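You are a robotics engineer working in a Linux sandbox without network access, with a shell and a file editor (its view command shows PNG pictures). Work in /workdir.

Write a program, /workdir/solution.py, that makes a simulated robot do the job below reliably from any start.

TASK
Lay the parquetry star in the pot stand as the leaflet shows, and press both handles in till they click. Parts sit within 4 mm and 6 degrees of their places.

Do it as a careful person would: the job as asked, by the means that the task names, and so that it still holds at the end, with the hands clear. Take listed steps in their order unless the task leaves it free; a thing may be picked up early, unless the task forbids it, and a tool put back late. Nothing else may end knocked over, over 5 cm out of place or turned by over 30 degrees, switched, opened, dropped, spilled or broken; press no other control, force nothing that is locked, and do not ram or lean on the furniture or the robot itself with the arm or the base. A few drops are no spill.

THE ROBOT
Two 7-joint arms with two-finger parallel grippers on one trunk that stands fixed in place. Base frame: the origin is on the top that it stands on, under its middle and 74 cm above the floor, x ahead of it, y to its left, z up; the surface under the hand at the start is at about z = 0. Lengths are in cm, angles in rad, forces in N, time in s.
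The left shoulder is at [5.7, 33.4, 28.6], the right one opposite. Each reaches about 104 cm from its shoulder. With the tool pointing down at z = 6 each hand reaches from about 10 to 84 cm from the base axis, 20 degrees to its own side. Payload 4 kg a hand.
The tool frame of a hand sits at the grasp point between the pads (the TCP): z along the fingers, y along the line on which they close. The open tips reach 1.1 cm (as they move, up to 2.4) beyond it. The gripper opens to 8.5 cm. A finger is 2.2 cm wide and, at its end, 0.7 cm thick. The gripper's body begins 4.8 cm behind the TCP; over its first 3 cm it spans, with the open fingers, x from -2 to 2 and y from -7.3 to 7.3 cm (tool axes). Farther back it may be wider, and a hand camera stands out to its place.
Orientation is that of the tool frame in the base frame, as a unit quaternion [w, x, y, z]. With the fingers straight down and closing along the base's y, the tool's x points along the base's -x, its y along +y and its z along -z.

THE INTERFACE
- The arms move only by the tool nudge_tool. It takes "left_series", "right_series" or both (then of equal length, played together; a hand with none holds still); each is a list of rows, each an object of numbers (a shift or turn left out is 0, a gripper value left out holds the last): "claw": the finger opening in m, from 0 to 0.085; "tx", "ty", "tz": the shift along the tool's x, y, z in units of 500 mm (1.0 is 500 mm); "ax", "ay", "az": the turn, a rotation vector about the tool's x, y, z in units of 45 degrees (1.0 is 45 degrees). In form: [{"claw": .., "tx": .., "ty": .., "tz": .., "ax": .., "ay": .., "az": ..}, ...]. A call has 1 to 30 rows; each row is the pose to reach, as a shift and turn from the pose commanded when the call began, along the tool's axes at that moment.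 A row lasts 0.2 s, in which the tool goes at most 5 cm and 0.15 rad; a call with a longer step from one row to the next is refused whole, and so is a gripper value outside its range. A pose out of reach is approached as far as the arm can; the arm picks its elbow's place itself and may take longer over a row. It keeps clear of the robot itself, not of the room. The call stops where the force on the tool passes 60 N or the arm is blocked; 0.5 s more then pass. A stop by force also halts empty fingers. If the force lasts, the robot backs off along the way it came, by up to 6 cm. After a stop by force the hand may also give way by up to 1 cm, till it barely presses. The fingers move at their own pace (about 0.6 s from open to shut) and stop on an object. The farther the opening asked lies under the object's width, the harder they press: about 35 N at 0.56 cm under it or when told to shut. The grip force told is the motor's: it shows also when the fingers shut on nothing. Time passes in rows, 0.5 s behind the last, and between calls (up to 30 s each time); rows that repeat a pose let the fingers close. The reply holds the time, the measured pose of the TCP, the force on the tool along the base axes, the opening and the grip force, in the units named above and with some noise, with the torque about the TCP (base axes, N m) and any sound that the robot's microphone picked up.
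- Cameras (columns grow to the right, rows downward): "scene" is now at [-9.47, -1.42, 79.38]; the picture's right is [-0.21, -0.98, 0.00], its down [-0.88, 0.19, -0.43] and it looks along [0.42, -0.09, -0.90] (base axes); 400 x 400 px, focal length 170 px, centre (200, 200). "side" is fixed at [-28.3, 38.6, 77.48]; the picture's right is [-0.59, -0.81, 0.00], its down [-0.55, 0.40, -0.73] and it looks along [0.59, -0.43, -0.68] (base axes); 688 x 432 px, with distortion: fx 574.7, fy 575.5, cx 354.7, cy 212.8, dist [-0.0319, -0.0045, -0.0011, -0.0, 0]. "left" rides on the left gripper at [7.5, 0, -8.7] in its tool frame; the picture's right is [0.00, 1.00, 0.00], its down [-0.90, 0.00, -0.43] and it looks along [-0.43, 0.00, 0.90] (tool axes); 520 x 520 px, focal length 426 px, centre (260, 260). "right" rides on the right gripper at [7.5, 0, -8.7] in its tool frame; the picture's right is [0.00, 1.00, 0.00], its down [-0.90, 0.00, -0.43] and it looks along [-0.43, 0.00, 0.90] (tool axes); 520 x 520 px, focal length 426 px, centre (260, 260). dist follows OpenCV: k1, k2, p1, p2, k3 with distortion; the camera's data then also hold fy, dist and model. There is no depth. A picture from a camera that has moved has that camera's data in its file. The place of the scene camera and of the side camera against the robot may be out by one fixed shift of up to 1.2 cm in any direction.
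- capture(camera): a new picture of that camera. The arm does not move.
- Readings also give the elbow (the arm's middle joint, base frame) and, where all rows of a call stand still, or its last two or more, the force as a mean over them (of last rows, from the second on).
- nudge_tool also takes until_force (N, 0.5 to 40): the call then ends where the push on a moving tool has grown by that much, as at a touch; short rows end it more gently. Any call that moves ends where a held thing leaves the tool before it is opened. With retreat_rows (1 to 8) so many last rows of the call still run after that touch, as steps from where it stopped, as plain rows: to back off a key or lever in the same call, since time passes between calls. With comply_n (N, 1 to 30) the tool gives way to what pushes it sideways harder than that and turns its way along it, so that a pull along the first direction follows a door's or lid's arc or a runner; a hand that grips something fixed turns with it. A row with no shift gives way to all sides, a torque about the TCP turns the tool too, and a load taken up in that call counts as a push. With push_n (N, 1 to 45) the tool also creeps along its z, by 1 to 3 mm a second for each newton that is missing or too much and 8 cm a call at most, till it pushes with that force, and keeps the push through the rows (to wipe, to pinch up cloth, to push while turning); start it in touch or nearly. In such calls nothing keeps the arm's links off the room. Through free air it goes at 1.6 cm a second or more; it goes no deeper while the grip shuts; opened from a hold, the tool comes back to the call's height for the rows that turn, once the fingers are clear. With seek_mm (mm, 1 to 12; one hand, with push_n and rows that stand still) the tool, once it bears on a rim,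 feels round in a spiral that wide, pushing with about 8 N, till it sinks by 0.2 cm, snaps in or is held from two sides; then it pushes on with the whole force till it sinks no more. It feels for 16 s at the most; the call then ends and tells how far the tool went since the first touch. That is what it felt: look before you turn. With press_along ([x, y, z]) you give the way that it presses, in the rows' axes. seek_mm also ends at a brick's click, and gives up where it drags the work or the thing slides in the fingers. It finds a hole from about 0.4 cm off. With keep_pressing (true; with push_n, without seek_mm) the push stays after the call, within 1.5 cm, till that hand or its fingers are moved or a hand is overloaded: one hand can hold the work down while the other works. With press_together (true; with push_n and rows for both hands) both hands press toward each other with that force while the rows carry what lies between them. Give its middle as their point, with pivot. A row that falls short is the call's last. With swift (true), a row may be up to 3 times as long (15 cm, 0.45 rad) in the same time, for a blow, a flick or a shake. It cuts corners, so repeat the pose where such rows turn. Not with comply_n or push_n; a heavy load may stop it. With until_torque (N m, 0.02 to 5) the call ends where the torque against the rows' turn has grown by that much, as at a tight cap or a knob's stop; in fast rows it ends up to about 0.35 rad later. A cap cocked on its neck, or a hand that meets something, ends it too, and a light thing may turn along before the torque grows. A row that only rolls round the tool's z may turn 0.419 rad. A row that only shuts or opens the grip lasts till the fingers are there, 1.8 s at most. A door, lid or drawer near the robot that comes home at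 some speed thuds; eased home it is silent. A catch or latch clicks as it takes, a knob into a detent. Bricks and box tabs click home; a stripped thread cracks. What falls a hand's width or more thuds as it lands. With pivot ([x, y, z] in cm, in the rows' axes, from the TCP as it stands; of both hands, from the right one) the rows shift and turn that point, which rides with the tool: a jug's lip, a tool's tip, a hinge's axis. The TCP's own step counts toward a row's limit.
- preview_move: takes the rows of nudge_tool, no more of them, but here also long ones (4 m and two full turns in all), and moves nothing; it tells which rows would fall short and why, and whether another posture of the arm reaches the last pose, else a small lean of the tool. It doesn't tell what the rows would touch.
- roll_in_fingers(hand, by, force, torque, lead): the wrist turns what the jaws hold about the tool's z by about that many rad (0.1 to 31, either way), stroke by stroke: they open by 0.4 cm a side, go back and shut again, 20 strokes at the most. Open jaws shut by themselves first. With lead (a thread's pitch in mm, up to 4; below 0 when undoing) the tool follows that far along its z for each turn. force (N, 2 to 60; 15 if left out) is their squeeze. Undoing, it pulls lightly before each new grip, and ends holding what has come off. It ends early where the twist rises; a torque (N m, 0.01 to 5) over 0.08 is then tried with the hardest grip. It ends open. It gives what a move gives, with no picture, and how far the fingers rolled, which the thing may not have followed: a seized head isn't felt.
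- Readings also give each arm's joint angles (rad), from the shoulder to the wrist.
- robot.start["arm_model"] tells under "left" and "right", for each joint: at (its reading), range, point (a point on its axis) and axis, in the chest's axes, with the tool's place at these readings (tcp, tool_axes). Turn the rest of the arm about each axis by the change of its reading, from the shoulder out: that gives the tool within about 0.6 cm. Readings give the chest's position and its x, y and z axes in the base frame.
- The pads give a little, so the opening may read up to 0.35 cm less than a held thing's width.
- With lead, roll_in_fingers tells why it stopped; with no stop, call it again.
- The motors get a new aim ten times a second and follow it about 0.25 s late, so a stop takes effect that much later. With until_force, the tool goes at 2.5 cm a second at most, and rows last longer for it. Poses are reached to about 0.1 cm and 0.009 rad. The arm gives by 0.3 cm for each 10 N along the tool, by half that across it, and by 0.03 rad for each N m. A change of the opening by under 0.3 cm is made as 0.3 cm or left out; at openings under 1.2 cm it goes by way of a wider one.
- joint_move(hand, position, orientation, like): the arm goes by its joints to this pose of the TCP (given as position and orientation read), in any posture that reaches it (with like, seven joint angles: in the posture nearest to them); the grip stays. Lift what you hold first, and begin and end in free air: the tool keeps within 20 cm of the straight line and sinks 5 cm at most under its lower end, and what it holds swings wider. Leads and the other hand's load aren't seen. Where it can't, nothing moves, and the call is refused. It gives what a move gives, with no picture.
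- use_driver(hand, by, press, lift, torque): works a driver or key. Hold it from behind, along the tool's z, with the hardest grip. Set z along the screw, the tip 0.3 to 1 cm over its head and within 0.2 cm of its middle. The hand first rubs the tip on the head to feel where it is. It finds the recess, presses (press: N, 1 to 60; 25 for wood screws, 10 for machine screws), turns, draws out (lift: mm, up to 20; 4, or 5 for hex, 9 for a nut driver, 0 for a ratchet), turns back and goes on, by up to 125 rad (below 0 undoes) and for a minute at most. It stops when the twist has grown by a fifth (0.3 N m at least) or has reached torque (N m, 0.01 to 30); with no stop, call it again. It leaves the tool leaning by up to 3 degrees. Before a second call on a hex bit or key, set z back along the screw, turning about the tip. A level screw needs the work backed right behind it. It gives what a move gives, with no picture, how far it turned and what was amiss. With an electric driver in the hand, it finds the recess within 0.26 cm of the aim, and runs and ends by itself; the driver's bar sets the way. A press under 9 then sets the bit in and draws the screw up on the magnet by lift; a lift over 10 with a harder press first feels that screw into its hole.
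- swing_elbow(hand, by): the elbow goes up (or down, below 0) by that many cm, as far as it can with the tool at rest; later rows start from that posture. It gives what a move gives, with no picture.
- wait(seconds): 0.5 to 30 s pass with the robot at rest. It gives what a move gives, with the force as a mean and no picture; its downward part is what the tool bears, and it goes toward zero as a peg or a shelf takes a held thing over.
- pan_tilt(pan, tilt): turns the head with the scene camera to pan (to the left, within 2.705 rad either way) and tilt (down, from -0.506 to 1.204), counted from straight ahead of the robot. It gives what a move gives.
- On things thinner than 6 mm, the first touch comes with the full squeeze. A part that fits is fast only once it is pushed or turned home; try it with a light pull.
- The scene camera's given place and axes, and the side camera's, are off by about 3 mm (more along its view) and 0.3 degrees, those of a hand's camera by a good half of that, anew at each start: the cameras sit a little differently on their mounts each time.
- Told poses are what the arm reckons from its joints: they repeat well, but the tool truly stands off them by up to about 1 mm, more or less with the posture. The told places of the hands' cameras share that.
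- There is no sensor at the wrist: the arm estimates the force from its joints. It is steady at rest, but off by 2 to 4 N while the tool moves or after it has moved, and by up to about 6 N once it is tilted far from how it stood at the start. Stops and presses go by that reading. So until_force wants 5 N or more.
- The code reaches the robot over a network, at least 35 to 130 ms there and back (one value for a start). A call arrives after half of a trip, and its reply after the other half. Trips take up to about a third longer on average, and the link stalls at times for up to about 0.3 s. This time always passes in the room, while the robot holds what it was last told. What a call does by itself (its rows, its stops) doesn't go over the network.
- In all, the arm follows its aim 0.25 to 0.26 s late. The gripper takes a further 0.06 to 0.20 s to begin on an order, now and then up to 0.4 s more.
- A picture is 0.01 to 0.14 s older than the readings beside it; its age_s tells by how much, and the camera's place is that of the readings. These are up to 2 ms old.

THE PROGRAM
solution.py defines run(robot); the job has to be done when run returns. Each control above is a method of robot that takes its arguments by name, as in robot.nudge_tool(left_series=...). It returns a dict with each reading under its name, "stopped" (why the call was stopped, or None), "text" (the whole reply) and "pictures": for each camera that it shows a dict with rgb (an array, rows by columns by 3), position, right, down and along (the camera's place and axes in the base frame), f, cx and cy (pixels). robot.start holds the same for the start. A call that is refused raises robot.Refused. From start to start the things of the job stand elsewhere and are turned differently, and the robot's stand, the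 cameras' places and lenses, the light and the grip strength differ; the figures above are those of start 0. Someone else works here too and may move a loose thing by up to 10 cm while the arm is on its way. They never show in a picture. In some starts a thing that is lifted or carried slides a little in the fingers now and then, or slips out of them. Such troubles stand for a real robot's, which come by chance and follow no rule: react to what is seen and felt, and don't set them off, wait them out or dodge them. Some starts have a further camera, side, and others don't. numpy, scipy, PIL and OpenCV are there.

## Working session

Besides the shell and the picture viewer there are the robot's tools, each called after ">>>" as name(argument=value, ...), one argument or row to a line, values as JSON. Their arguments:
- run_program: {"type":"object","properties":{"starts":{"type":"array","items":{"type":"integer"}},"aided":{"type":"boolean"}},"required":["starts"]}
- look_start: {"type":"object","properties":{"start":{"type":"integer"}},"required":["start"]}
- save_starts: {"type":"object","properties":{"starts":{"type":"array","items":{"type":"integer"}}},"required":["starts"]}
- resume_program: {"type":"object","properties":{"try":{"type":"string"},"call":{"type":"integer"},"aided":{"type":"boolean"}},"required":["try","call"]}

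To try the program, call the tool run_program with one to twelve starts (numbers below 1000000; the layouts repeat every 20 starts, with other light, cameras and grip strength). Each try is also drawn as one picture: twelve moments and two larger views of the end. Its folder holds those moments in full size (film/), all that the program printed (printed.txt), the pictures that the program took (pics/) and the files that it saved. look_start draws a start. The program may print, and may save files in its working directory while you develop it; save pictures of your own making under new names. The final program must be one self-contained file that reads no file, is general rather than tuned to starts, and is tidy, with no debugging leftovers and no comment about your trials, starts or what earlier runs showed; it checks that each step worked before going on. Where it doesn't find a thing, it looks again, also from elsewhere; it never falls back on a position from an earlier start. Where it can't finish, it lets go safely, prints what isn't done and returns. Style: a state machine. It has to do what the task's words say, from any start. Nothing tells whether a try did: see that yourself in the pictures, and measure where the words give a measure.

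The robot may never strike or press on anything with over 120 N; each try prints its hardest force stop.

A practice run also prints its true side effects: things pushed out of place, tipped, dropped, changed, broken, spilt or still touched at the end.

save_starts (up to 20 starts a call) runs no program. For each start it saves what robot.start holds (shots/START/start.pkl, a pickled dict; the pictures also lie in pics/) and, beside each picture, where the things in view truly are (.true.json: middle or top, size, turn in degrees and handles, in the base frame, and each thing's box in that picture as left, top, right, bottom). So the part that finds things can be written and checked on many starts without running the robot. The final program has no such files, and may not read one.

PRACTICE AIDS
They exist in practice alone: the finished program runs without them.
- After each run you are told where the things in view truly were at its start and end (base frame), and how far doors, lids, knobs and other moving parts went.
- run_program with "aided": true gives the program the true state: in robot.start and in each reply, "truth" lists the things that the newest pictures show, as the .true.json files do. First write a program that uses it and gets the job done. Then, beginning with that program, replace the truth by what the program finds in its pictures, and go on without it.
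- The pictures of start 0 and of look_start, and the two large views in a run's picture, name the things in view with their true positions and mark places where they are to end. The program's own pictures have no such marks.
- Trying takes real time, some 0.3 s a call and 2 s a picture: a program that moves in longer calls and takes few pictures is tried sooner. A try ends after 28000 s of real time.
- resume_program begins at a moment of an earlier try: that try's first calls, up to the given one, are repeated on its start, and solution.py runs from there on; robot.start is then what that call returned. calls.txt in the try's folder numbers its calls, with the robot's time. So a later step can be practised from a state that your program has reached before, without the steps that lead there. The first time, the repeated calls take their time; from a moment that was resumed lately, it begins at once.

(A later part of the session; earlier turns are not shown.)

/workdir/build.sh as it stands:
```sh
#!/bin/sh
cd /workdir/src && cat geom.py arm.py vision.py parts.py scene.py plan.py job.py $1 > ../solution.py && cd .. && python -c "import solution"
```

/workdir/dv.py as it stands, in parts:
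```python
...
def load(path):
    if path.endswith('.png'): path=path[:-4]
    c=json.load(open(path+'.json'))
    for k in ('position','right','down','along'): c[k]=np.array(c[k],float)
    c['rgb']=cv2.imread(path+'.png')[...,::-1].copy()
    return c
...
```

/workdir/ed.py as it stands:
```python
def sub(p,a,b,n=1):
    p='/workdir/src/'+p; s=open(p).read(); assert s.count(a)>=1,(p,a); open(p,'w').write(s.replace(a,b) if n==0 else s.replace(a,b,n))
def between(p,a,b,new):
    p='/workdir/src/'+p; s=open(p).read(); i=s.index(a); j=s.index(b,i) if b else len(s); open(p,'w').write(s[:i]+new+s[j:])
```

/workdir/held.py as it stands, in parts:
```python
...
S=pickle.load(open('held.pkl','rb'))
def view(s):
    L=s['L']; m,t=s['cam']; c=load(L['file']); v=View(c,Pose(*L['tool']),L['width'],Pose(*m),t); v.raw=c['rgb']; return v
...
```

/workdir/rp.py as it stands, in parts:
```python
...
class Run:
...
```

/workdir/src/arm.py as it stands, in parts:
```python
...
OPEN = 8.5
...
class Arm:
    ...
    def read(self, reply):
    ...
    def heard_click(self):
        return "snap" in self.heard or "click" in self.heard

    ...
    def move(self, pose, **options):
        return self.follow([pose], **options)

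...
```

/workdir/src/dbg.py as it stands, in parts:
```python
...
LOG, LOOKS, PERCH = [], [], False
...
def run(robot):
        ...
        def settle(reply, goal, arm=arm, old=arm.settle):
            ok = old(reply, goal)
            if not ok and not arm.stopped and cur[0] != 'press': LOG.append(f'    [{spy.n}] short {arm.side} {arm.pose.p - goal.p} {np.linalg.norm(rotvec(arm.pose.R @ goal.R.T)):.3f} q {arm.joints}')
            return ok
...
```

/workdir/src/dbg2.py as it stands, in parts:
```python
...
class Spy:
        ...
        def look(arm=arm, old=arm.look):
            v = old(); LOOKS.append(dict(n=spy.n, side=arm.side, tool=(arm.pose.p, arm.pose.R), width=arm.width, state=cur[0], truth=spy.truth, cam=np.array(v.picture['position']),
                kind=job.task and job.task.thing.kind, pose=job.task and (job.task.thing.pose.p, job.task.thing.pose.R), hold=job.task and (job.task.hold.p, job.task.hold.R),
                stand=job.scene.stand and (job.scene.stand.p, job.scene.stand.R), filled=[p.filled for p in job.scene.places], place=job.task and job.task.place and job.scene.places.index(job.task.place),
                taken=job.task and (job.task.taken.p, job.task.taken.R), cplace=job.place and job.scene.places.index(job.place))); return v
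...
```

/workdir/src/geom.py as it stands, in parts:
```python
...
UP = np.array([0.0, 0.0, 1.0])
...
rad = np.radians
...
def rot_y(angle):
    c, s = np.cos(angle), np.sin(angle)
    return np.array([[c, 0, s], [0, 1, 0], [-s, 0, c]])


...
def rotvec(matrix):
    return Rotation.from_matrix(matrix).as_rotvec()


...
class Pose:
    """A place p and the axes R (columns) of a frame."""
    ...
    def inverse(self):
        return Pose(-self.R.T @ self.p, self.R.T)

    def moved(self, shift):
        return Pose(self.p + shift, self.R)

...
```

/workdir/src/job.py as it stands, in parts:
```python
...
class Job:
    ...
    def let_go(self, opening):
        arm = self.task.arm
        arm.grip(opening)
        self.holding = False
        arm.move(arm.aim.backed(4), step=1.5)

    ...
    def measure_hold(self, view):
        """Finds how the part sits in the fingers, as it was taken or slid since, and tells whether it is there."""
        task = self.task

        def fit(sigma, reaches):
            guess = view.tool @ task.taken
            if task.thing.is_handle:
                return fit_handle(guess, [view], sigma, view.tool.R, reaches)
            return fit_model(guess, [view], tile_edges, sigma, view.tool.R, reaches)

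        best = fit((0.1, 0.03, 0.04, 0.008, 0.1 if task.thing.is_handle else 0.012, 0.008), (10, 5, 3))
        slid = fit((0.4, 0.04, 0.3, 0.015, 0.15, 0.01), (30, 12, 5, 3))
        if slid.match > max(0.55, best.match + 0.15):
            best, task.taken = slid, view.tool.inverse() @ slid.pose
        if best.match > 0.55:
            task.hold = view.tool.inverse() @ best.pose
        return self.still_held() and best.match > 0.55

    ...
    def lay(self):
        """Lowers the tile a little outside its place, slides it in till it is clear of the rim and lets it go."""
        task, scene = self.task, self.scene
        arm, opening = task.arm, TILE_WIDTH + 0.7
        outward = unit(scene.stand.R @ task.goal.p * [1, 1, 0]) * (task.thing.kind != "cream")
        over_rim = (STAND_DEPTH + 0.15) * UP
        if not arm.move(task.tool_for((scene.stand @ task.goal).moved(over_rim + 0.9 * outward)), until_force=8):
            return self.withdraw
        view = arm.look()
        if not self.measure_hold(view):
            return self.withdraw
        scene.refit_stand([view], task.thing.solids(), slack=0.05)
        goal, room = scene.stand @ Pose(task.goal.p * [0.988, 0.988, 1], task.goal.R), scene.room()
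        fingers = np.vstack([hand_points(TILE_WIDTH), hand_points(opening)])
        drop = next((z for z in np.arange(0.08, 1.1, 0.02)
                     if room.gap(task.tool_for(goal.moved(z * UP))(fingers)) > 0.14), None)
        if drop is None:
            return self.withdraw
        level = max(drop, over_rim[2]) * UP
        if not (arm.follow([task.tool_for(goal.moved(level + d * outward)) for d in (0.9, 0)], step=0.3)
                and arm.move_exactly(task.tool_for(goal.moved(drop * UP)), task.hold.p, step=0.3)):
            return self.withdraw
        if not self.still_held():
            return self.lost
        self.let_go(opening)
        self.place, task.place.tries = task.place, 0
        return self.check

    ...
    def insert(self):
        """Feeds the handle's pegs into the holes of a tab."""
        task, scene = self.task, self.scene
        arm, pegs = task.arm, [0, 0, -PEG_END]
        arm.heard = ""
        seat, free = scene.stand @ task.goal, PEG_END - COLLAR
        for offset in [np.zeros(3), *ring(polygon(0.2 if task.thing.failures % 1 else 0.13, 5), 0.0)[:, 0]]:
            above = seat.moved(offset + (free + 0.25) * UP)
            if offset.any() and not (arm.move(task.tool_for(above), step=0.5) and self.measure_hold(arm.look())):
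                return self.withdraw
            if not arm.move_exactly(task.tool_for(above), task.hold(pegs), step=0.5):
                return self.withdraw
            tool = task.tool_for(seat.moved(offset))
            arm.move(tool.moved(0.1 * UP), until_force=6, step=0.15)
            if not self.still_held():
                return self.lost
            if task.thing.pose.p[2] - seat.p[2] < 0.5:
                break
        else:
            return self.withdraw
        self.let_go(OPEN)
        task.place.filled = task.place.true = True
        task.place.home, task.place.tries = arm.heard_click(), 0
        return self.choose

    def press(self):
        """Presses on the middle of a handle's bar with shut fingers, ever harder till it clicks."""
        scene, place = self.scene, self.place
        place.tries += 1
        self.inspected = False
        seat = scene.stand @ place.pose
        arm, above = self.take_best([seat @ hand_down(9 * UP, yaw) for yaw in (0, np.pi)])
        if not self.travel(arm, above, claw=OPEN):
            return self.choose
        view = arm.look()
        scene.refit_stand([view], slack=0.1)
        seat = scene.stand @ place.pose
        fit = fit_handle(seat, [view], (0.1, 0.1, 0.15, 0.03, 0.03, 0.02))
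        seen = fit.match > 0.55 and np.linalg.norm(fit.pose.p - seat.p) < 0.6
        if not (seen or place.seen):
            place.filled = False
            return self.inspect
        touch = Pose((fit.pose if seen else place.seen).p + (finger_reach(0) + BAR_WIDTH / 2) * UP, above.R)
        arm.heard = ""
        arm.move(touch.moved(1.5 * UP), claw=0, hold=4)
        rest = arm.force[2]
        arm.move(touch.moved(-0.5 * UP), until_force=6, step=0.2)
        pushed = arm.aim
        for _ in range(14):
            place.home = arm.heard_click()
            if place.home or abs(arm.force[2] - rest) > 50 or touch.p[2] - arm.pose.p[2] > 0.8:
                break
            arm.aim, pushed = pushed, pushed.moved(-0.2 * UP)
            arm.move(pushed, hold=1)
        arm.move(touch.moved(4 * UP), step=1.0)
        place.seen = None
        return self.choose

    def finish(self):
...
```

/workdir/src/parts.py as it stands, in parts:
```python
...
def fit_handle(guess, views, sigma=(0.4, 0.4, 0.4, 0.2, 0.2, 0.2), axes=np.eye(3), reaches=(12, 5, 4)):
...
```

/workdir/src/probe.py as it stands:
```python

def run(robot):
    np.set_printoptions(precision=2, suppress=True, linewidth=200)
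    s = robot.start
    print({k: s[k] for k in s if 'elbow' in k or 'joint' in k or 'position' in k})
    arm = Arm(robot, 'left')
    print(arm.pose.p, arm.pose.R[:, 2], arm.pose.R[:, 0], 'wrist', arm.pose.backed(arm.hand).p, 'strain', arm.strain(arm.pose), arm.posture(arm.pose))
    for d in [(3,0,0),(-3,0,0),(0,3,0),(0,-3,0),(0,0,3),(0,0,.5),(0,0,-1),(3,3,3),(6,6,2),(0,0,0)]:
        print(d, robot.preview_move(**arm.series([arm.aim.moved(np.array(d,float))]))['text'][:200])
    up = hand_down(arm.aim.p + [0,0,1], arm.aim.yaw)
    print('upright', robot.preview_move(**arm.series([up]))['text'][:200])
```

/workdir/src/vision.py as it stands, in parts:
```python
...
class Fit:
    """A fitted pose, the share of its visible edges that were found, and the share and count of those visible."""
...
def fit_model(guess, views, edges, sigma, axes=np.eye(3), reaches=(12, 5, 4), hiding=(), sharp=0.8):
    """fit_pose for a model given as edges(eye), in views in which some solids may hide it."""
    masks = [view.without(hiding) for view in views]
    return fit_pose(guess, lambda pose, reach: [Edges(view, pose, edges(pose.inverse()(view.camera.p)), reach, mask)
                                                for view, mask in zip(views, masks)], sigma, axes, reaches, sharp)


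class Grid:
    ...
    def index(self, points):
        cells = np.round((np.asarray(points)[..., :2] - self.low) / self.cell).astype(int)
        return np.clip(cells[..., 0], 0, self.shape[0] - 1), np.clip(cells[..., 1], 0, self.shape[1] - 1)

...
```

View /workdir/v/a.png

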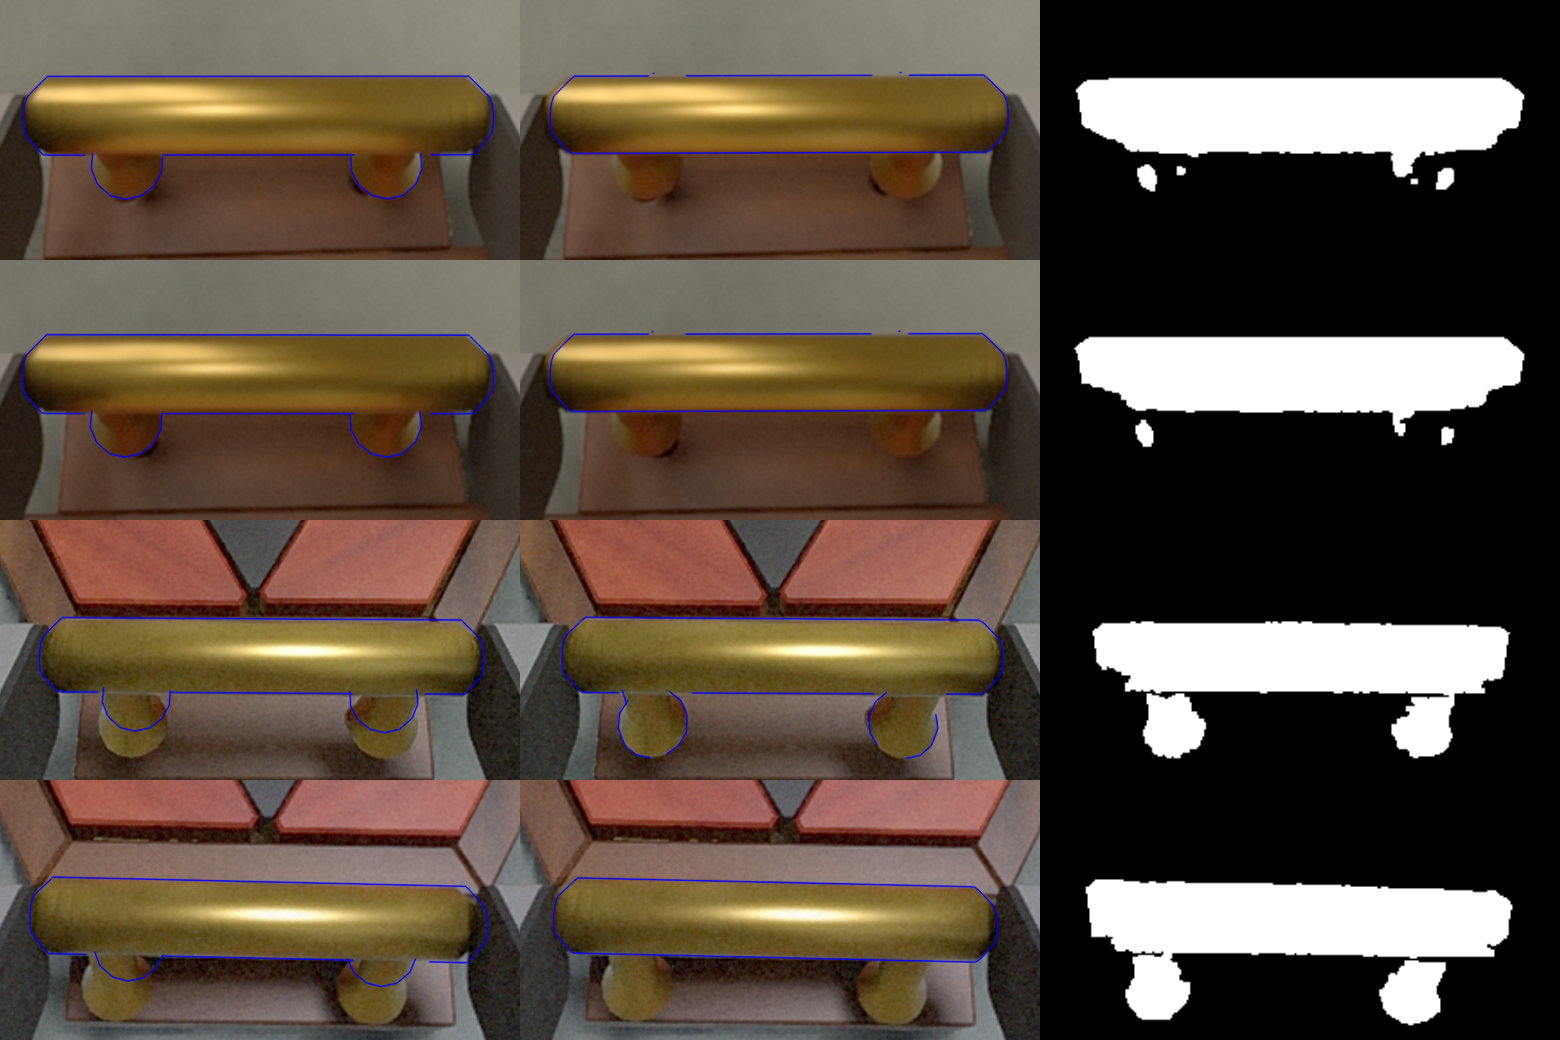

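```bash
cd /workdir && cat > held2.py <<'E'
from held import *
def fit_held(guess, view):
    tight=(0.1,0.03,0.04,0.008,0.1,0.008); loose=(0.25,0.12,0.15,0.04,0.08,0.02); wide=(0.4,0.04,0.3,0.015,0.15,0.01)
    F=[fit_handle(guess,[view],tight,view.tool.R,(10,5,3)),fit_handle(guess,[view],wide,view.tool.R,(30,12,5,3))]
    for a in (0,-10,10,-20,20):
        g=guess@Pose([0,0,0],rot_y(rad(a)))
        F.append(fit_handle(g,[view],loose,view.tool.R,(20,10,5,3)))
    return F
def new(s):
    v=view(s); L=s['L']; taken=Pose(*L.get('taken',L['hold'])); g=v.tool@taken
    out=[]
    T=[t for t in L['truth'] if 'handle' in t['name']]
    t=min(T,key=lambda t:np.linalg.norm(g([0,0,-1.7])-t['centre'])) if T else None
    for f in fit_held(g,v):
        h=v.tool.inverse()@f.pose
        out.append((f.match,f.count,h.p-taken.p,np.degrees(rotvec(h.R@taken.R.T)), f.pose([0,0,-1.7])-t['centre'] if t else np.full(3,np.nan), np.degrees(f.pose.tilt)-t['tilt'] if t else np.nan,np.degrees(f.pose.tilt)))
    return out
if __name__=='__main__':
    r=Pool(2).map(new,S); pickle.dump(r,open('held_new.pkl','wb'))
E
time OMP_NUM_THREADS=1 python held2.py; cat > held3.py <<'E'
from held import *
r=pickle.load(open('held_new.pkl','rb')); o=pickle.load(open('held_old.pkl','rb'))
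sc=lambda x:(x[0]-.4)*x[1]
for grp in (True,False):
  k=[i for i,s in enumerate(S) if (s['L']['width']>5 and s['L']['state']!='put_aside')==grp]
  adv={i:max(map(sc,r[i][1:]))-sc(r[i][0]) for i in k}
  print('advantage',np.percentile(list(adv.values()),[0,50,75,85,90,95]))
  for i in sorted(k,key=lambda i:-adv[i])[:22 if grp else 8]:
    j=1+int(np.argmax([sc(x) for x in r[i][1:]])); a,x=r[i][0],r[i][j]
    print(i,S[i]['run'][4:],S[i]['L']['n'],'adv %.1f'%adv[i],'| %.2f %d'%a[:2],a[4],'%.1f'%a[5],'|',j,'%.2f %d'%x[:2],x[2],x[3].round(1),x[4],'%.1f'%x[5])
for i in range(150,155): print(i,[round(sc(x),1) for x in r[i]],[round(x[3][1]) for x in r[i]])
E
python held3.py
```

```text
advantage [-1.76  0.81  1.71  2.54  3.19 10.38]
188 start606 557 adv 15.7 | 0.71 32 [nan nan nan] nan | 4 0.93 48 [-0.26 -0.17  0.16] [  0.6 -12.2   1.8] [nan nan nan] nan
189 start606 562 adv 14.7 | 0.78 31 [nan nan nan] nan | 4 0.95 48 [-0.24 -0.14  0.16] [  1.4 -13.1   2.2] [nan nan nan] nan
186 start606 542 adv 13.8 | 0.66 33 [nan nan nan] nan | 4 0.89 46 [-0.26 -0.13  0.21] [ 2.1 -9.3  2.6] [nan nan nan] nan
124 start526 619 adv 13.0 | 0.70 40 [ 0.01 -0.38 -0.01] -9.1 | 4 0.94 46 [0.02 0.05 0.01] [  1.2 -10.5   1.1] [-0.   -0.05  0.01] 0.5
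101 start413 805 adv 12.7 | 0.67 31 [ 0.03  0.13 -0.07] 5.6 | 1 0.94 39 [0.23 0.06 0.23] [-0.4 -0.9 -0.5] [ 0.01 -0.01 -0.03] 0.0
187 start606 546 adv 12.1 | 0.78 30 [nan nan nan] nan | 6 0.91 46 [-0.29 -0.26  0.19] [ -0.3 -10.7   1. ] [nan nan nan] nan
114 start526 607 adv 11.5 | 0.71 38 [-0.08 -0.35  0.06] -10.8 | 6 0.91 46 [-0.14  0.06 -0.02] [  0.1 -10.4   0.5] [-0.09 -0.01  0.09] 0.4
111 start526 583 adv 10.5 | 0.71 36 [-0.08 -0.39  0.1 ] -8.1 | 6 0.88 45 [-0.18  0.08  0.04] [ 0.2 -9.9  1. ] [-0.1  -0.05  0.07] 0.7
110 start526 579 adv 10.3 | 0.73 36 [-0.09 -0.38  0.1 ] -9.6 | 4 0.89 45 [-0.11  0.04  0.03] [  1.2 -10.4   1.1] [-0.09 -0.08  0.06] 0.7
113 start526 596 adv 10.0 | 0.66 39 [-0.02 -0.32  0.07] -11.0 | 4 0.87 43 [-0.19  0.07  0.04] [  0.4 -10.2   1. ] [-0.02  0.    0.07] 0.2
115 start526 611 adv 9.6 | 0.74 37 [-0.05 -0.34  0.05] -10.1 | 1 0.90 44 [-0.13  0.06  0.01] [ -0.3 -10.2   0.5] [-0.05 -0.03  0.08] 0.5
112 start526 588 adv 8.3 | 0.72 35 [-0.03 -0.38  0.11] -11.2 | 4 0.80 49 [-0.19 -0.05  0.11] [ -1.9 -10.   -0.5] [ 0.01 -0.06  0.01] 0.7
153 start602 650 adv 5.7 | 0.73 39 [-0.09  0.12  0.1 ] -0.9 | 1 0.85 41 [ 0.12 -0.02  0.33] [ 0.3 -1.1  0.2] [-0.06  0.2  -0.16] 0.2
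7 start306 565 adv 3.8 | 0.86 42 [ 0.04 -0.08 -0.03] 0.3 | 4 0.93 44 [-0.07 -0.08  0.09] [ 0.7 -0.1 -0.6] [ 0.06 -0.1  -0.09] 0.3
151 start602 630 adv 3.8 | 0.75 39 [0.   0.15 0.1 ] -0.7 | 4 0.83 40 [ 0.18 -0.03  0.22] [ 0.8 -1.2  0.4] [ 0.02  0.19 -0.06] 0.3
6 start302 739 adv 3.2 | 0.92 43 [-0.01 -0.04 -0.01] -0.3 | 1 0.94 48 [ 0.06 -0.06  0.16] [ 0.2 -2.4 -0.2] [-0.01 -0.07 -0.08] 0.3
150 start602 622 adv 3.1 | 0.74 39 [-0.08  0.12  0.08] -0.5 | 1 0.81 40 [ 0.13 -0.02  0.27] [ 0.5 -1.3  0.2] [-0.05  0.18 -0.13] 0.1
103 start418 872 adv 2.9 | 0.91 39 [ 0.07 -0.02  0.01] 0.9 | 1 0.95 41 [ 0.06 -0.01  0.02] [ 0.1 -1.9  0.1] [ 0.07 -0.02  0.  ] 0.9
26 start313 578 adv 2.8 | 0.86 38 [0.04 0.03 0.07] -1.0 | 1 0.88 42 [ 0.13 -0.03  0.2 ] [ 0.6 -1.4  0.1] [ 0.04  0.   -0.03] -0.4
154 start602 655 adv 2.6 | 0.79 39 [-0.01  0.16  0.09] -0.4 | 1 0.85 40 [ 0.19 -0.01  0.2 ] [ 0.7 -0.8 -0.1] [ 0.    0.19 -0.03] -0.1
202 start613 624 adv 2.6 | 0.85 37 [nan nan nan] nan | 4 0.86 42 [ 0.   -0.02  0.2 ] [ 0.  -1.9 -0.7] [nan nan nan] nan
50 start300 551 adv 2.6 | 0.94 40 [ 0.01 -0.07 -0.01] -0.0 | 6 0.88 50 [-0.04 -0.03  0.15] [-0.3 -1.3  0.5] [ 0.02 -0.09 -0.1 ] 0.8
advantage [-1.85  0.16  1.11  1.58  1.89  2.23]
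125 start526 657 adv 3.4 | 0.84 46 [ 0.01 -0.06 -0.05] -0.6 | 3 0.89 49 [-0.01 -0.07 -0.1 ] [2.6 0.4 1.2] [ 0.01 -0.01 -0.07] -3.5
170 start607 645 adv 3.3 | 0.73 46 [-0.02  0.02 -0.03] 0.3 | 3 0.80 46 [ 0.06 -0.03 -0.06] [-0.8  0.3 -0.1] [-0.   -0.01 -0.05] -0.5
128 start566 681 adv 3.0 | 0.73 48 [ 0.02 -0.03 -0.03] 1.5 | 2 0.81 46 [ 0.11 -0.   -0.05] [ 2.3  0.1 -0.2] [ 0.03 -0.02 -0.03] -0.3
201 start613 605 adv 2.3 | 0.87 47 [nan nan nan] nan | 6 0.88 50 [0.04 0.02 0.02] [-3.6 -1.4 -0.3] [nan nan nan] nan
199 start613 546 adv 2.1 | 0.78 57 [nan nan nan] nan | 1 0.81 58 [-0.11 -0.01  0.17] [-0.1 -1.5  0.1] [nan nan nan] nan
218 start629 567 adv 1.9 | 0.81 82 [nan nan nan] nan | 6 0.83 82 [-0.01  0.08  0.03] [ 0.6 -0.9  0.7] [nan nan nan] nan
190 start606 666 adv 1.9 | 0.88 47 [nan nan nan] nan | 2 0.92 47 [ 0.02  0.02 -0.02] [-1.1  0.   0.2] [nan nan nan] nan
51 start300 590 adv 1.9 | 0.83 48 [-0.08 -0.09 -0.21] -3.4 | 2 0.87 48 [-0.11 -0.02 -0.02] [1.9 0.1 0.8] [-0.1  -0.1  -0.23] -5.2
150 [13.1, 16.2, 14.9, 14.0, 15.0, 12.5, 9.9] [0, -1, -1, -1, -1, 24, -21]
151 [13.5, 17.3, 17.0, 12.9, 17.3, 12.6, 10.0] [0, -1, -1, -1, -1, 24, -23]
152 [13.4, 15.9, 14.3, 15.8, 15.8, 12.9, 8.3] [0, -1, -1, -1, -1, 22, -24]
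153 [12.7, 18.4, 17.9, 11.6, 10.3, 13.7, 9.8] [0, -1, -1, 5, -20, 19, -20]
154 [15.3, 18.0, 18.0, 10.5, 11.6, 14.2, 9.8] [0, -1, -1, 6, -6, 23, -19]
real	1m26.168s
user	2m46.728s
sys	0m0.280s
```

```bash
cd /workdir && grep -n "class Fit" -A10 src/vision.py && cat > e1.py <<'E'
from ed import *
between_old=open('src/job.py').read()
a=between_old.index('        def fit(sigma, reaches):'); b=between_old.index('        if best.match > 0.55:\n            task.hold')
new='''        def fit(sigma, reaches, turned=0.0):
            guess = view.tool @ task.taken @ Pose([0, 0, 0], rot_y(turned))
            if task.thing.is_handle:
                return fit_handle(guess, [view], sigma, view.tool.R, reaches)
            return fit_model(guess, [view], tile_edges, sigma, view.tool.R, reaches)

        best = fit((0.1, 0.03, 0.04, 0.008, 0.1 if task.thing.is_handle else 0.012, 0.008), (10, 5, 3))
        others = [fit((0.4, 0.04, 0.3, 0.015, 0.15, 0.01), (30, 12, 5, 3))]
        if task.thing.is_handle:
            others += [fit((0.25, 0.12, 0.15, 0.04, 0.08, 0.02), (20, 10, 5, 3), a) for a in rad([0, 10, -10, 20, -20])]
        slid = max(others, key=Fit.support)
        if slid.match > 0.55 and slid.support() > best.support() + 4.5:
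            best, task.taken = slid, view.tool.inverse() @ slid.pose
'''
open('src/job.py','w').write(between_old[:a]+new+between_old[b:])
sub('job.py','''        else:
            return self.withdraw
        self.let_go(OPEN)
''','''        else:
            return self.withdraw
        if not arm.heard_click() and self.measure_hold(arm.look()) and task.thing.pose.tilt > rad(8):
            return self.withdraw
        self.let_go(OPEN)
''')
sub('job.py','''        """Feeds the handle's pegs into the holes of a tab."""''','''        """Feeds the handle's pegs into the holes of a tab, and lets go once it is down and still upright."""''')
sub('job.py','''        arm.move(touch.moved(4 * UP), step=1.0)
        place.seen = None
        return self.choose
''','''        place.filled, place.seen = place.home or abs(arm.force[2] - rest) > 7, None
        arm.move(touch.moved(4 * UP), step=1.0)
        return self.choose if place.filled else self.inspect
''')
sub('job.py','''        """Presses on the middle of a handle's bar with shut fingers, ever harder till it clicks."""''','''        """Presses on the middle of a handle's bar with shut fingers, ever harder till it clicks.

        Where the fingers meet nothing, the handle does not stand there."""''')
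E
python e1.py; cat > tiles_held.py <<'E'
from rp import *
from multiprocessing import Pool
def one(d):
    out=[]
    try: R=Run(os.path.basename(d))
    except Exception as e: return out
    for L in R.looks:
        if L['state'] in('align','lay','put_aside') and L['kind']!='handle' and L['width']<8 and L.get('taken'):
            v=R.view(L); g=v.tool@Pose(*L['taken'])
            a=fit_model(g,[v],tile_edges,(0.1,0.03,0.04,0.008,0.012,0.008),v.tool.R,(10,5,3)); b=fit_model(g,[v],tile_edges,(0.4,0.04,0.3,0.015,0.15,0.01),v.tool.R,(30,12,5,3))
            o=b.match>max(.55,a.match+.15); adv=(b.match-.4)*b.count-(a.match-.4)*a.count; n=b.match>.55 and adv>4.5
            T=[t for t in L['truth'] if L['kind'] in t['name']]
            e=lambda f: min((f.pose([0,0,-.65])-t['centre'] for t in T),key=np.linalg.norm) if T else None
            out.append((o,n,f"{os.path.basename(d)} {L['n']} {L['kind']} old {o} new {n} {a.match:.2f}/{a.count} {b.match:.2f}/{b.count} adv {adv:.1f} {e(a)} {e(b)}"))
    return out
r=sum(Pool(2).map(one,[d for d in sorted(glob.glob('runs/0[234]*_start*')) if os.path.exists(d+'/looks.pkl')]),[])
print(len(r),sum(x[0] for x in r),sum(x[1] for x in r))
for x in r:
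    if x[0]!=x[1]: print(x[2])
E
OMP_NUM_THREADS=1 python tiles_held.py | head -40
```

```text
142:class Fit:
143-    """A fitted pose, the share of its visible edges that were found, and the share and count of those visible."""
144-
145-    def __init__(self, pose, match=0.0, shown=0.0, count=0):
146-        self.pose, self.match, self.shown, self.count = pose, match, shown, count
147-
148-
149-def view_slips(found):
150-    """Pixels that each piece moves for the errors between views, which grow as the hand turns between them."""
151-    views = list(dict.fromkeys(edges.view for edges in found))
152-    apart = max(np.linalg.norm(rotvec(view.tool.R @ views[0].tool.R.T)) for view in views)
1610 109 17
022_start301 54 cream old True new False 0.71/19 0.88/19 adv 3.4 [ 0.06 -0.09  0.03] [ 0.01 -0.08 -0.1 ]
022_start306 83 cream old True new False 0.65/18 0.83/17 adv 2.9 [ 0.06 -0.04  0.01] [0.08 0.01 0.14]
022_start306 192 black old True new False 0.70/20 0.91/20 adv 4.2 [0.05 0.07 0.08] [ 0.1   0.1  -0.08]
022_start306 281 red old True new False 0.72/19 0.93/20 adv 4.4 [-0.05  0.04  0.07] [0.06 0.03 0.02]
022_start306 312 red old True new False 0.76/19 0.91/19 adv 2.9 [ 0.02 -0.01 -0.01] [ 0.   -0.03 -0.09]
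022_start309 247 black old True new False 0.72/20 0.94/18 adv 3.3 [0.05 0.01 0.12] [ 0.09 -0.   -0.01]
022_start309 462 red old True new False 0.73/20 0.90/19 adv 2.9 [0.09 0.01 0.07] [ 0.12  0.03 -0.02]
022_start311 374 red old True new False 0.80/19 0.95/19 adv 2.9 [ 0.07 -0.09  0.12] [ 0.03 -0.09 -0.01]
022_start311 407 red old True new False 0.76/19 0.97/19 adv 4.1 [ 0.08 -0.06  0.03] [ 0.07 -0.05 -0.03]
022_start312 126 cream old True new False 0.72/20 0.92/19 adv 3.6 [-0.09 -0.06  0.22] [-0.17  0.   -0.06]
022_start312 198 black old True new False 0.67/19 0.84/18 adv 2.7 [ 0.01 -0.01 -0.06] [ 0.04 -0.02 -0.15]
022_start312 533 red old True new False 0.67/19 0.93/18 adv 4.3 [ 0.03 -0.01  0.04] [ 0.02  0.13 -0.14]
022_start312 578 red old True new False 0.73/19 0.90/20 adv 3.6 [-0.16  0.14  0.01] [-0.13  0.01  0.16]
022_start312 580 red old True new False 0.77/20 0.95/19 adv 3.1 [-0.09  0.01  0.11] [-0.15  0.06 -0.08]
022_start313 317 red old True new False 0.78/19 0.95/18 adv 2.8 [-0.09  0.04  0.09] [-0.12  0.03 -0.03]
022_start313 470 red old True new False 0.76/18 0.91/19 adv 3.2 [ 0.04 -0.04  0.03] [ 0.03 -0.03  0.08]
022_start319 82 cream old True new False 0.67/19 0.83/19 adv 3.1 [ 0.13 -0.05  0.13] [ 0.15 -0.02  0.21]
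022_start319 165 black old True new False 0.61/18 0.78/18 adv 3.0 [-0.14 -0.01  0.03] [-0.1  -0.02  0.05]
023_start307 150 cream old True new False 0.73/18 0.93/13 adv 0.9 [0.13 0.13 0.02] [ 0.14  0.24 -0.28]
023_start312 51 cream old True new False 0.73/18 0.90/17 adv 2.6 [-0.03  0.01  0.05] [-0.04  0.06  0.18]
023_start312 225 black old True new False 0.67/19 0.84/18 adv 2.8 [ 0.02 -0.06 -0.  ] [ 0.07 -0.05 -0.17]
023_start312 471 red old True new False 0.74/19 0.90/18 adv 2.6 [-0.06  0.02  0.04] [-0.06  0.06 -0.09]
025_start304 132 cream old True new False 0.77/19 0.94/18 adv 2.7 [-0.08 -0.12  0.08] [-0.04 -0.11 -0.06]
025_start304 273 red old True new False 0.77/19 0.93/18 adv 2.6 [0.06 0.04 0.04] [ 0.05  0.02 -0.06]
025_start304 381 red old True new False 0.79/18 0.97/18 adv 3.2 [0.04 0.03 0.04] [-0.    0.01 -0.1 ]
025_start314 64 cream old True new False 0.71/19 0.90/18 adv 3.1 [ 0.01 -0.01  0.09] [-0.05 -0.04 -0.1 ]
025_start315 170 cream old True new False 0.75/18 0.97/17 adv 3.3 [-0.16 -0.14  0.02] [-0.12 -0.03 -0.21]
025_start315 209 black old True new False 0.70/19 0.89/18 adv 3.2 [ 0.05 -0.1   0.02] [-0.04 -0.02 -0.18]
025_start316 95 cream old True new False 0.62/18 0.87/18 adv 4.4 [ 0.08 -0.05  0.23] [ 0.05 -0.1   0.17]
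025_start316 463 red old True new False 0.70/14 0.94/14 adv 3.4 [0.09 0.08 0.22] [ 0.04 -0.02  0.06]
025_start317 87 cream old True new False 0.77/18 0.94/18 adv 3.0 [0.06 0.06 0.1 ] [ 0.08  0.08 -0.01]
025_start326 82 cream old True new False 0.64/19 0.88/18 adv 4.0 [ 0.04 -0.08  0.14] [ 0.06 -0.05  0.22]
025_start326 199 black old True new False 0.75/19 0.92/18 adv 2.8 [-0.09 -0.1  -0.03] [-0.02 -0.06 -0.23]
025_start326 278 red old True new False 0.77/19 0.96/19 adv 3.5 [-0.05  0.03 -0.02] [-0.03  0.06 -0.13]
025_start326 310 red old True new False 0.74/19 0.91/18 adv 2.8 [-0.05  0.    0.05] [-0.09  0.03 -0.11]
025_start326 428 red old True new False 0.73/19 0.96/18 adv 3.8 [-0.   -0.05  0.08] [-0.1  -0.05  0.02]
025_start326 485 red old True new False 0.81/19 0.97/18 adv 2.6 [ 0.04 -0.04 -0.02] [-0.04  0.02 -0.18]
026_start318 123 cream old True new False 0.67/18 0.89/19 adv 4.4 [-0.06 -0.01  0.01] [-0.02 -0.14  0.01]
026_start318 160 black old True new False 0.78/18 0.93/18 adv 2.8 [ 0.02 -0.14 -0.04] [ 0.05 -0.14 -0.14]Exception ignored on flushing sys.stdout:
BrokenPipeError: [Errno 32] Broken pipe
```

```bash
cd /workdir && cat > e1.py <<'E'
from ed import *
sub('job.py','slid.support() > best.support() + 4.5','slid.support() > best.support() + 0.15 * best.count')
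sub('vision.py','''        self.pose, self.match, self.shown, self.count = pose, match, shown, count
''','''        self.pose, self.match, self.shown, self.count = pose, match, shown, count

    def support(self):
        """How many more of the edges were found than chance would give."""
        return (self.match - 0.4) * self.count
''')
E
python e1.py && ./build.sh dbg.py && awk 'length>120' src/[agjpsv]*.py | grep -v "^$" | head; sed -n 525,530p runs/041_start606/calls.txt
```

```text
    print(arm.pose.p, arm.pose.R[:, 2], arm.pose.R[:, 0], 'wrist', arm.pose.backed(arm.hand).p, 'strain', arm.strain(arm.pose), arm.posture(arm.pose))
525 715.9 s preview_move
526 721.2 s nudge_tool
527 722.6 s nudge_tool
528 722.6 s capture
529 725.4 s preview_move
530 729.7 s nudge_tool
```

>>> resume_program(
  try="041_start606",
  call=528,
  aided=true,
)

```text
start 606: the program ran to its end; ended at 1268 s after 348 calls; force stops 0; side effects: none; picture: runs/042_start606/film.png
truly, at the start (base frame, cm): cream diamond middle [31.4, 27.6, 0.7], turned -83.0 degrees; black diamond middle [18.2, 1.5, 1.6], turned -14.0 degrees; cream diamond middle [18.2, -38.7, 1.6], turned -14.0 degrees; black diamond middle [27.0, -32.1, 1.6], turned 24.0 degrees; cream diamond middle [38.3, 2.0, 1.6], turned 127.0 degrees; black diamond middle [35.8, -38.7, 1.6], turned -8.0 degrees; red diamond middle [27.0, 2.1, 1.6], turned 24.0 degrees; red diamond middle [18.2, 8.7, 1.6], turned -14.0 degrees; red diamond middle [38.3, 18.2, 1.6], turned 174.0 degrees; red diamond middle [18.2, -31.5, 1.6], turned -14.0 degrees; red diamond middle [35.8, -31.5, 1.6], turned -8.0 degrees; red diamond middle [27.0, -39.3, 1.6], turned 24.0 degrees; bar handle middle [45.0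, 11.3, 0.6], turned -106.0 degrees; bar handle middle [29.7, -52.7, 0.9], turned -56.0 degrees; parquetry leaflet middle [54.5, -15.0, 13.3], turned -90.0 degrees; pot stand middle [27.0, -15.0, 1.8], turned -90.0 degrees
truly, at the end (base frame, cm): cream diamond middle [23.9, -13.3, 2.6], turned 150.0 degrees; black diamond middle [27.0, -11.4, 2.6], turned -90.0 degrees; cream diamond middle [27.0, -18.6, 2.6], turned -90.0 degrees; black diamond middle [23.9, -16.9, 2.6], turned 30.0 degrees; cream diamond middle [30.0, -13.3, 2.6], turned 30.0 degrees; black diamond middle [30.2, -16.9, 2.6], turned -30.0 degrees; red diamond middle [20.8, -15.1, 2.6], turned 90.0 degrees; red diamond middle [23.9, -9.6, 2.6], turned 30.0 degrees; red diamond middle [23.9, -20.4, 2.6], turned 150.0 degrees; red diamond middle [33.2, -14.9, 2.6], turned -90.0 degrees; red diamond middle [30.2, -20.5, 2.6], turned 30.0 degrees; red diamond middle [30.1, -9.7, 2.6], turned -30.0 degrees; bar handle middle [27.0, -24.9, 3.8], turned 90.0 degrees; bar handle middle [27.1, -5.3, 3.8], turned 90.0 degrees
Not done: a handle did not click
1268s sim 592s real {'retract': 1, 'survey': 1, 'inspect': 2, 'feel': 12, 'approach': 3, 'pick': 3, 'insert': 2, 'press': 7, 'put_aside': 1}
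```

```bash
cd /workdir && rm src/probe.py src/dbg2.py; grep -v "feel\|preview" runs/042_start606/log.txt | cut -c1-130,205-300 | head -70
```

```text
   0   724s retract>survey  cpu 0.0
   2   765s survey>inspect cream:3 black:3 red:6 handle:2 cpu 36.1
    [4] short right [-0.36  0.18  0.07] 0.004 q [ 0.39 -0.47  1.14  1.91  0.43  1.46  0.13]
  34   809s inspect>choose tttttttttttt..[] cpu 3.3
    [51] short left [-0.32  0.02  0.16] 0.006 q [ 0.99  0.91 -0.39  1.36  0.38  0.95 -0.06]
 107   901s choose>approach handle [ 30.66 -54.24   0.62] right w7.0/8.3 cost 2.3 -> 13  cpu 0.0
 107   922s approach>pick err [-0.03 -0.15 -0.28] yaw 1.6 tilt 90.0/100 cpu 0.8
    [110] short left [-0.31 -0.15 -0.16] 0.005 q [-0.18 -0.17  0.95  1.91  0.13  1.33  0.57]
 119   933s pick>carry  cpu 0.0
 131   938s carry>align  cpu 0.1
 133   938s align>insert err [ 0.06  0.08 -0.07] yaw -0.0 tilt 9.3/9 hold [-0.23 -0.09  0.13] [ 0.43 -9.66  0.41] stand [ 27.09 -1
 134   947s insert>choose  hold [-0.1  -0.08  0.12] [ 0.45 -9.85  0.11] stand [ 27.09 -14.88   2.55] 0.0 cpu 0.8
 141   947s choose>press  cpu 0.0
 141   967s press>choose  cpu 0.2
    [148] nudge_tool stopped=stopped in row 11 (right hand): the force on the tool changed by as much as was asked; the commanded =[0.6, 1.6, -0.8] [1.1, -1.7, -0.6]
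    [152] nudge_tool stopped=None heard=snap F=[0.4, 1.8, -0.7] [-1.9, -6.2, 17.9]
 153   967s choose>approach handle [44.73  9.54  0.59] right w1.2/2.8 cost 0.6 -> [34.    8.94  1.55] SWING cpu 27.2
 153  1006s approach>pick err [ 0.14 -0.    0.07] yaw 0.1 tilt 90.0/91 cpu 2.4
 161  1014s pick>put_aside  cpu 0.0
 168  1022s put_aside>choose  cpu 1.0
 174  1022s choose>approach handle [33.94  8.87  1.64] left w7.0/8.3 cost 1.1 -> 12 SWING cpu 28.5
 174  1072s approach>pick err [ 0.15  0.16 -0.01] yaw 0.4 tilt 90.0/91 cpu 1.5
 185  1079s pick>carry  cpu 0.0
 192  1091s carry>align  cpu 0.2
    way n=13 NONE
    [198] joint_move None dq 0.01
    [199] joint_move None dq 0.12
    [200] joint_move None dq 0.05
 202  1091s align>insert err [0.11 0.09 0.03] yaw 0.5 tilt 5.0/4 hold [-0.19 -0.02  0.1 ] [ 0.39  4.94 -0.28] stand [ 27.04 -14.97
 203  1100s insert>choose  hold [-0.18 -0.02  0.08] [ 0.28  4.54 -0.21] stand [ 27.04 -14.97   2.56] 0.2 cpu 0.7
 209  1100s choose>press  cpu 0.0
 209  1130s press>choose  cpu 0.3
    [213] joint_move None dq 0.03
    [214] joint_move None dq 0.02
    [215] joint_move None dq 0.03
    [220] nudge_tool stopped=stopped in row 10 (left hand): the force on the tool changed by as much as was asked; the commanded p[1.4, 1.5, 1.1] [1.8, -2.1, -2.6]
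    [234] nudge_tool stopped=None heard=snap F=[-4.9, 17.6, 41.3] [1.5, -2.0, -2.6]
 235  1130s choose>press  cpu 0.0
 235  1152s press>choose  cpu 0.2
    [240] nudge_tool stopped=stopped in row 11 (left hand): the force on the tool changed by as much as was asked; the commanded p[2.2, 1.0, 1.8] [1.6, -2.2, -2.8]
 255  1152s choose>press  cpu 0.0
 255  1175s press>choose  cpu 0.2
    [260] nudge_tool stopped=stopped in row 11 (left hand): the force on the tool changed by as much as was asked; the commanded p[1.7, 0.5, -1.7] [1.6, -2.1, -2.6]
 275  1175s choose>press  cpu 0.0
 275  1197s press>choose  cpu 0.2
    [280] nudge_tool stopped=stopped in row 11 (left hand): the force on the tool changed by as much as was asked; the commanded p[1.3, -0.5, 0.4] [1.7, -2.1, -2.8]
 295  1197s choose>press  cpu 0.0
 295  1219s press>choose  cpu 0.2
    [300] nudge_tool stopped=stopped in row 11 (left hand): the force on the tool changed by as much as was asked; the commanded p[0.4, 0.7, 0.8] [1.6, -2.1, -2.8]
 315  1219s choose>press  cpu 0.0
 315  1242s press>choose  cpu 0.2
    [320] nudge_tool stopped=stopped in row 11 (left hand): the force on the tool changed by as much as was asked; the commanded p[-0.2, -0.1, 1.9] [1.6, -2.1, -2.6]
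 335  1242s choose>inspect  cpu 0.0
 335  1256s inspect>choose DDDDDDDDDDDDtD[] cpu 2.4
 345  1256s choose>finish  cpu 0.0
```

```bash
cd /workdir && cat > e1.py <<'E'
from ed import *
s=open('src/job.py').read()
a=s.index('        rest = arm.force[2]\n'); b=s.index('        arm.move(touch.moved(4 * UP), step=1.0)')
new='''        rest = arm.force
        arm.move(touch.moved(-0.5 * UP), until_force=6, step=0.2)
        pushed = arm.aim
        for _ in range(20):
            load = arm.force - rest
            if arm.heard_click() or np.linalg.norm(load) > 50 or touch.p[2] - arm.pose.p[2] > 0.8:
                break
            arm.aim, pushed = pushed, pushed.moved(0.012 * load * [1, 1, 0] - 0.2 * UP)
            arm.move(pushed, hold=1)
        place.home, place.seen = arm.heard_click(), None
        place.filled = place.home or arm.force[2] - rest[2] > 7
'''
open('src/job.py','w').write(s[:a]+new+s[b:])
sub('job.py','''        Where the fingers meet nothing, the handle does not stand there."""''','''        The hand gives way to sideways loads. Where it meets nothing, the handle does not stand there."""''')
sub('dbg.py',"""            if not ok and not arm.stopped""","""            if cur[0] == 'press' and arm.width < 1: LOG.append(f'      push {arm.pose.p} {arm.force}')
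            if not ok and not arm.stopped""")
E
python e1.py && ./build.sh dbg.py; wc -l runs/042_start606/calls.txt; grep -n "^7[23][0-9] " runs/042_start606/calls.txt | sed -n 8,20p | tr '\n' ';'
```

```text
876 runs/042_start606/calls.txt
727:727 1087.3 s joint_move;728:728 1089.8 s joint_move;729:729 1089.8 s preview_move;730:730 1091.2 s nudge_tool;731:731 1091.3 s capture;732:732 1093.8 s nudge_tool;733:733 1094.6 s nudge_tool;734:734 1097.0 s nudge_tool;735:735 1097.0 s capture;736:736 1098.8 s nudge_tool;737:737 1100.0 s nudge_tool;738:738 1100.1 s preview_move;739:739 1100.1 s preview_move;
```

>>> resume_program(
  try="041_start606",
  call=528,
  aided=true,
)

```text
start 606: the program ran to its end; ended at 1279 s after 335 calls; force stops 0; side effects: none; picture: runs/043_start606/film.png
truly, at the start (base frame, cm): cream diamond middle [31.4, 27.6, 0.7], turned -83.0 degrees; black diamond middle [18.2, 1.5, 1.6], turned -14.0 degrees; cream diamond middle [18.2, -38.7, 1.6], turned -14.0 degrees; black diamond middle [27.0, -32.1, 1.6], turned 24.0 degrees; cream diamond middle [38.3, 2.0, 1.6], turned 127.0 degrees; black diamond middle [35.8, -38.7, 1.6], turned -8.0 degrees; red diamond middle [27.0, 2.1, 1.6], turned 24.0 degrees; red diamond middle [18.2, 8.7, 1.6], turned -14.0 degrees; red diamond middle [38.3, 18.2, 1.6], turned 174.0 degrees; red diamond middle [18.2, -31.5, 1.6], turned -14.0 degrees; red diamond middle [35.8, -31.5, 1.6], turned -8.0 degrees; red diamond middle [27.0, -39.3, 1.6], turned 24.0 degrees; bar handle middle [45.0, 11.3, 0.6], turned -106.0 degrees; bar handle middle [29.7, -52.7, 0.9], turned -56.0 degrees; parquetry leaflet middle [54.5, -15.0, 13.3], turned -90.0 degrees; pot stand middle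 [27.0, -15.0, 1.8], turned -90.0 degrees
truly, at the end (base frame, cm): cream diamond middle [23.8, -13.2, 2.6], turned 150.0 degrees; black diamond middle [26.9, -11.3, 2.6], turned -90.0 degrees; cream diamond middle [27.0, -18.6, 2.6], turned -90.0 degrees; black diamond middle [23.9, -16.8, 2.6], turned 30.0 degrees; cream diamond middle [30.1, -13.2, 2.6], turned 30.0 degrees; black diamond middle [30.1, -16.8, 2.6], turned -30.0 degrees; red diamond middle [20.7, -15.0, 2.6], turned 90.0 degrees; red diamond middle [23.8, -9.6, 2.6], turned 30.0 degrees; red diamond middle [23.8, -20.4, 2.6], turned 150.0 degrees; red diamond middle [33.4, -15.0, 2.6], turned -90.0 degrees; red diamond middle [30.1, -20.4, 2.6], turned 30.0 degrees; red diamond middle [30.1, -9.6, 2.6], turned -30.0 degrees; bar handle middle [27.0, -24.8, 3.8], turned 90.0 degrees; bar handle middle [27.0, -5.2, 3.8], turned 90.0 degrees
The star is laid and both handles have clicked.
1279s sim 570s real {'retract': 1, 'survey': 1, 'inspect': 4, 'feel': 16, 'slide': 4, 'approach': 3, 'pick': 3, 'insert': 2, 'press': 2, 'put_aside': 1}
```

```bash
cd /workdir && grep "push\|press>\|snap" runs/043_start606/log.txt | cut -c1-130; grep -h snap runs/0[234]*/log.txt | sed 's/.*F=//' | python -c "
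import sys,re,numpy as np
F=[]
for l in sys.stdin:
    a=[eval(x) for x in re.findall(r'\[[^\]]*\]',l)]
    F.append(max(a,key=lambda f:f[2]))
F=np.array(F); print(len(F),np.percentile(F[:,2],[0,10,50,90,97,100]))"
```

```text
 177  1021s press>choose  cpu 0.2
      push [27.1  -5.27 10.17] [ 1.3 -1.  -3. ]
      push [27.18 -5.24  8.64] [-1.2 -1.8 -1.5]
      push [27.18 -5.21  8.63] [-0.9 -2.   3. ]
      push [27.13 -5.15  8.62] [-0.6 -2.4  7.6]
      push [27.15 -5.11  8.61] [-0.5 -2.4 12. ]
    [187] nudge_tool stopped=None heard=snap F=[2.1, 0.0, -1.0] [-1.3, -4.3, 14.7]
      push [27.14 -5.22  8.52] [-1.3 -4.3 14.7]
      push [26.95 -5.33 11.99] [-1.1 -1.1 -2.9]
 253  1192s press>choose  cpu 0.3
      push [ 27.08 -24.65  10.19] [0.1 1.8 0.3]
      push [ 27.15 -24.66   8.62] [0.8 0.2 1.1]
      push [ 27.16 -24.7    8.61] [0.7 0.5 3.7]
      push [ 27.17 -24.81   8.62] [0.8 0.6 6.3]
      push [ 27.16 -24.84   8.61] [1.4 0.9 9. ]
      push [ 27.19 -24.89   8.59] [ 0.2  1.6 11.3]
      push [ 27.18 -24.92   8.59] [ 0.3  1.9 13.9]
      push [ 27.18 -24.93   8.58] [-0.1  3.2 17.1]
      push [ 27.17 -24.93   8.58] [-0.7  3.5 19.4]
      push [ 27.17 -24.93   8.57] [-1.4  5.2 22.5]
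      push [ 27.16 -24.93   8.57] [-1.6  5.6 24.1]
      push [ 27.16 -24.93   8.56] [-1.8  5.5 26.6]
      push [ 27.16 -24.92   8.56] [-1.2  6.  29.5]
    [276] nudge_tool stopped=None heard=snap F=[-2.2, 9.6, 32.9] [0.6, -2.5, 0.1]
      push [ 27.16 -24.75   8.45] [-2.2  9.6 32.9]
      push [ 27.01 -24.41  10.39] [ 1.8 -0.3  0.8]
136 [ 9.7  13.2  19.65 27.45 31.6  41.3 ]
```

```bash
cd /workdir && sed -i "/LOG.append(f'      push /d" src/dbg.py && ./build.sh dbg.py
```

```text
(no output)
```

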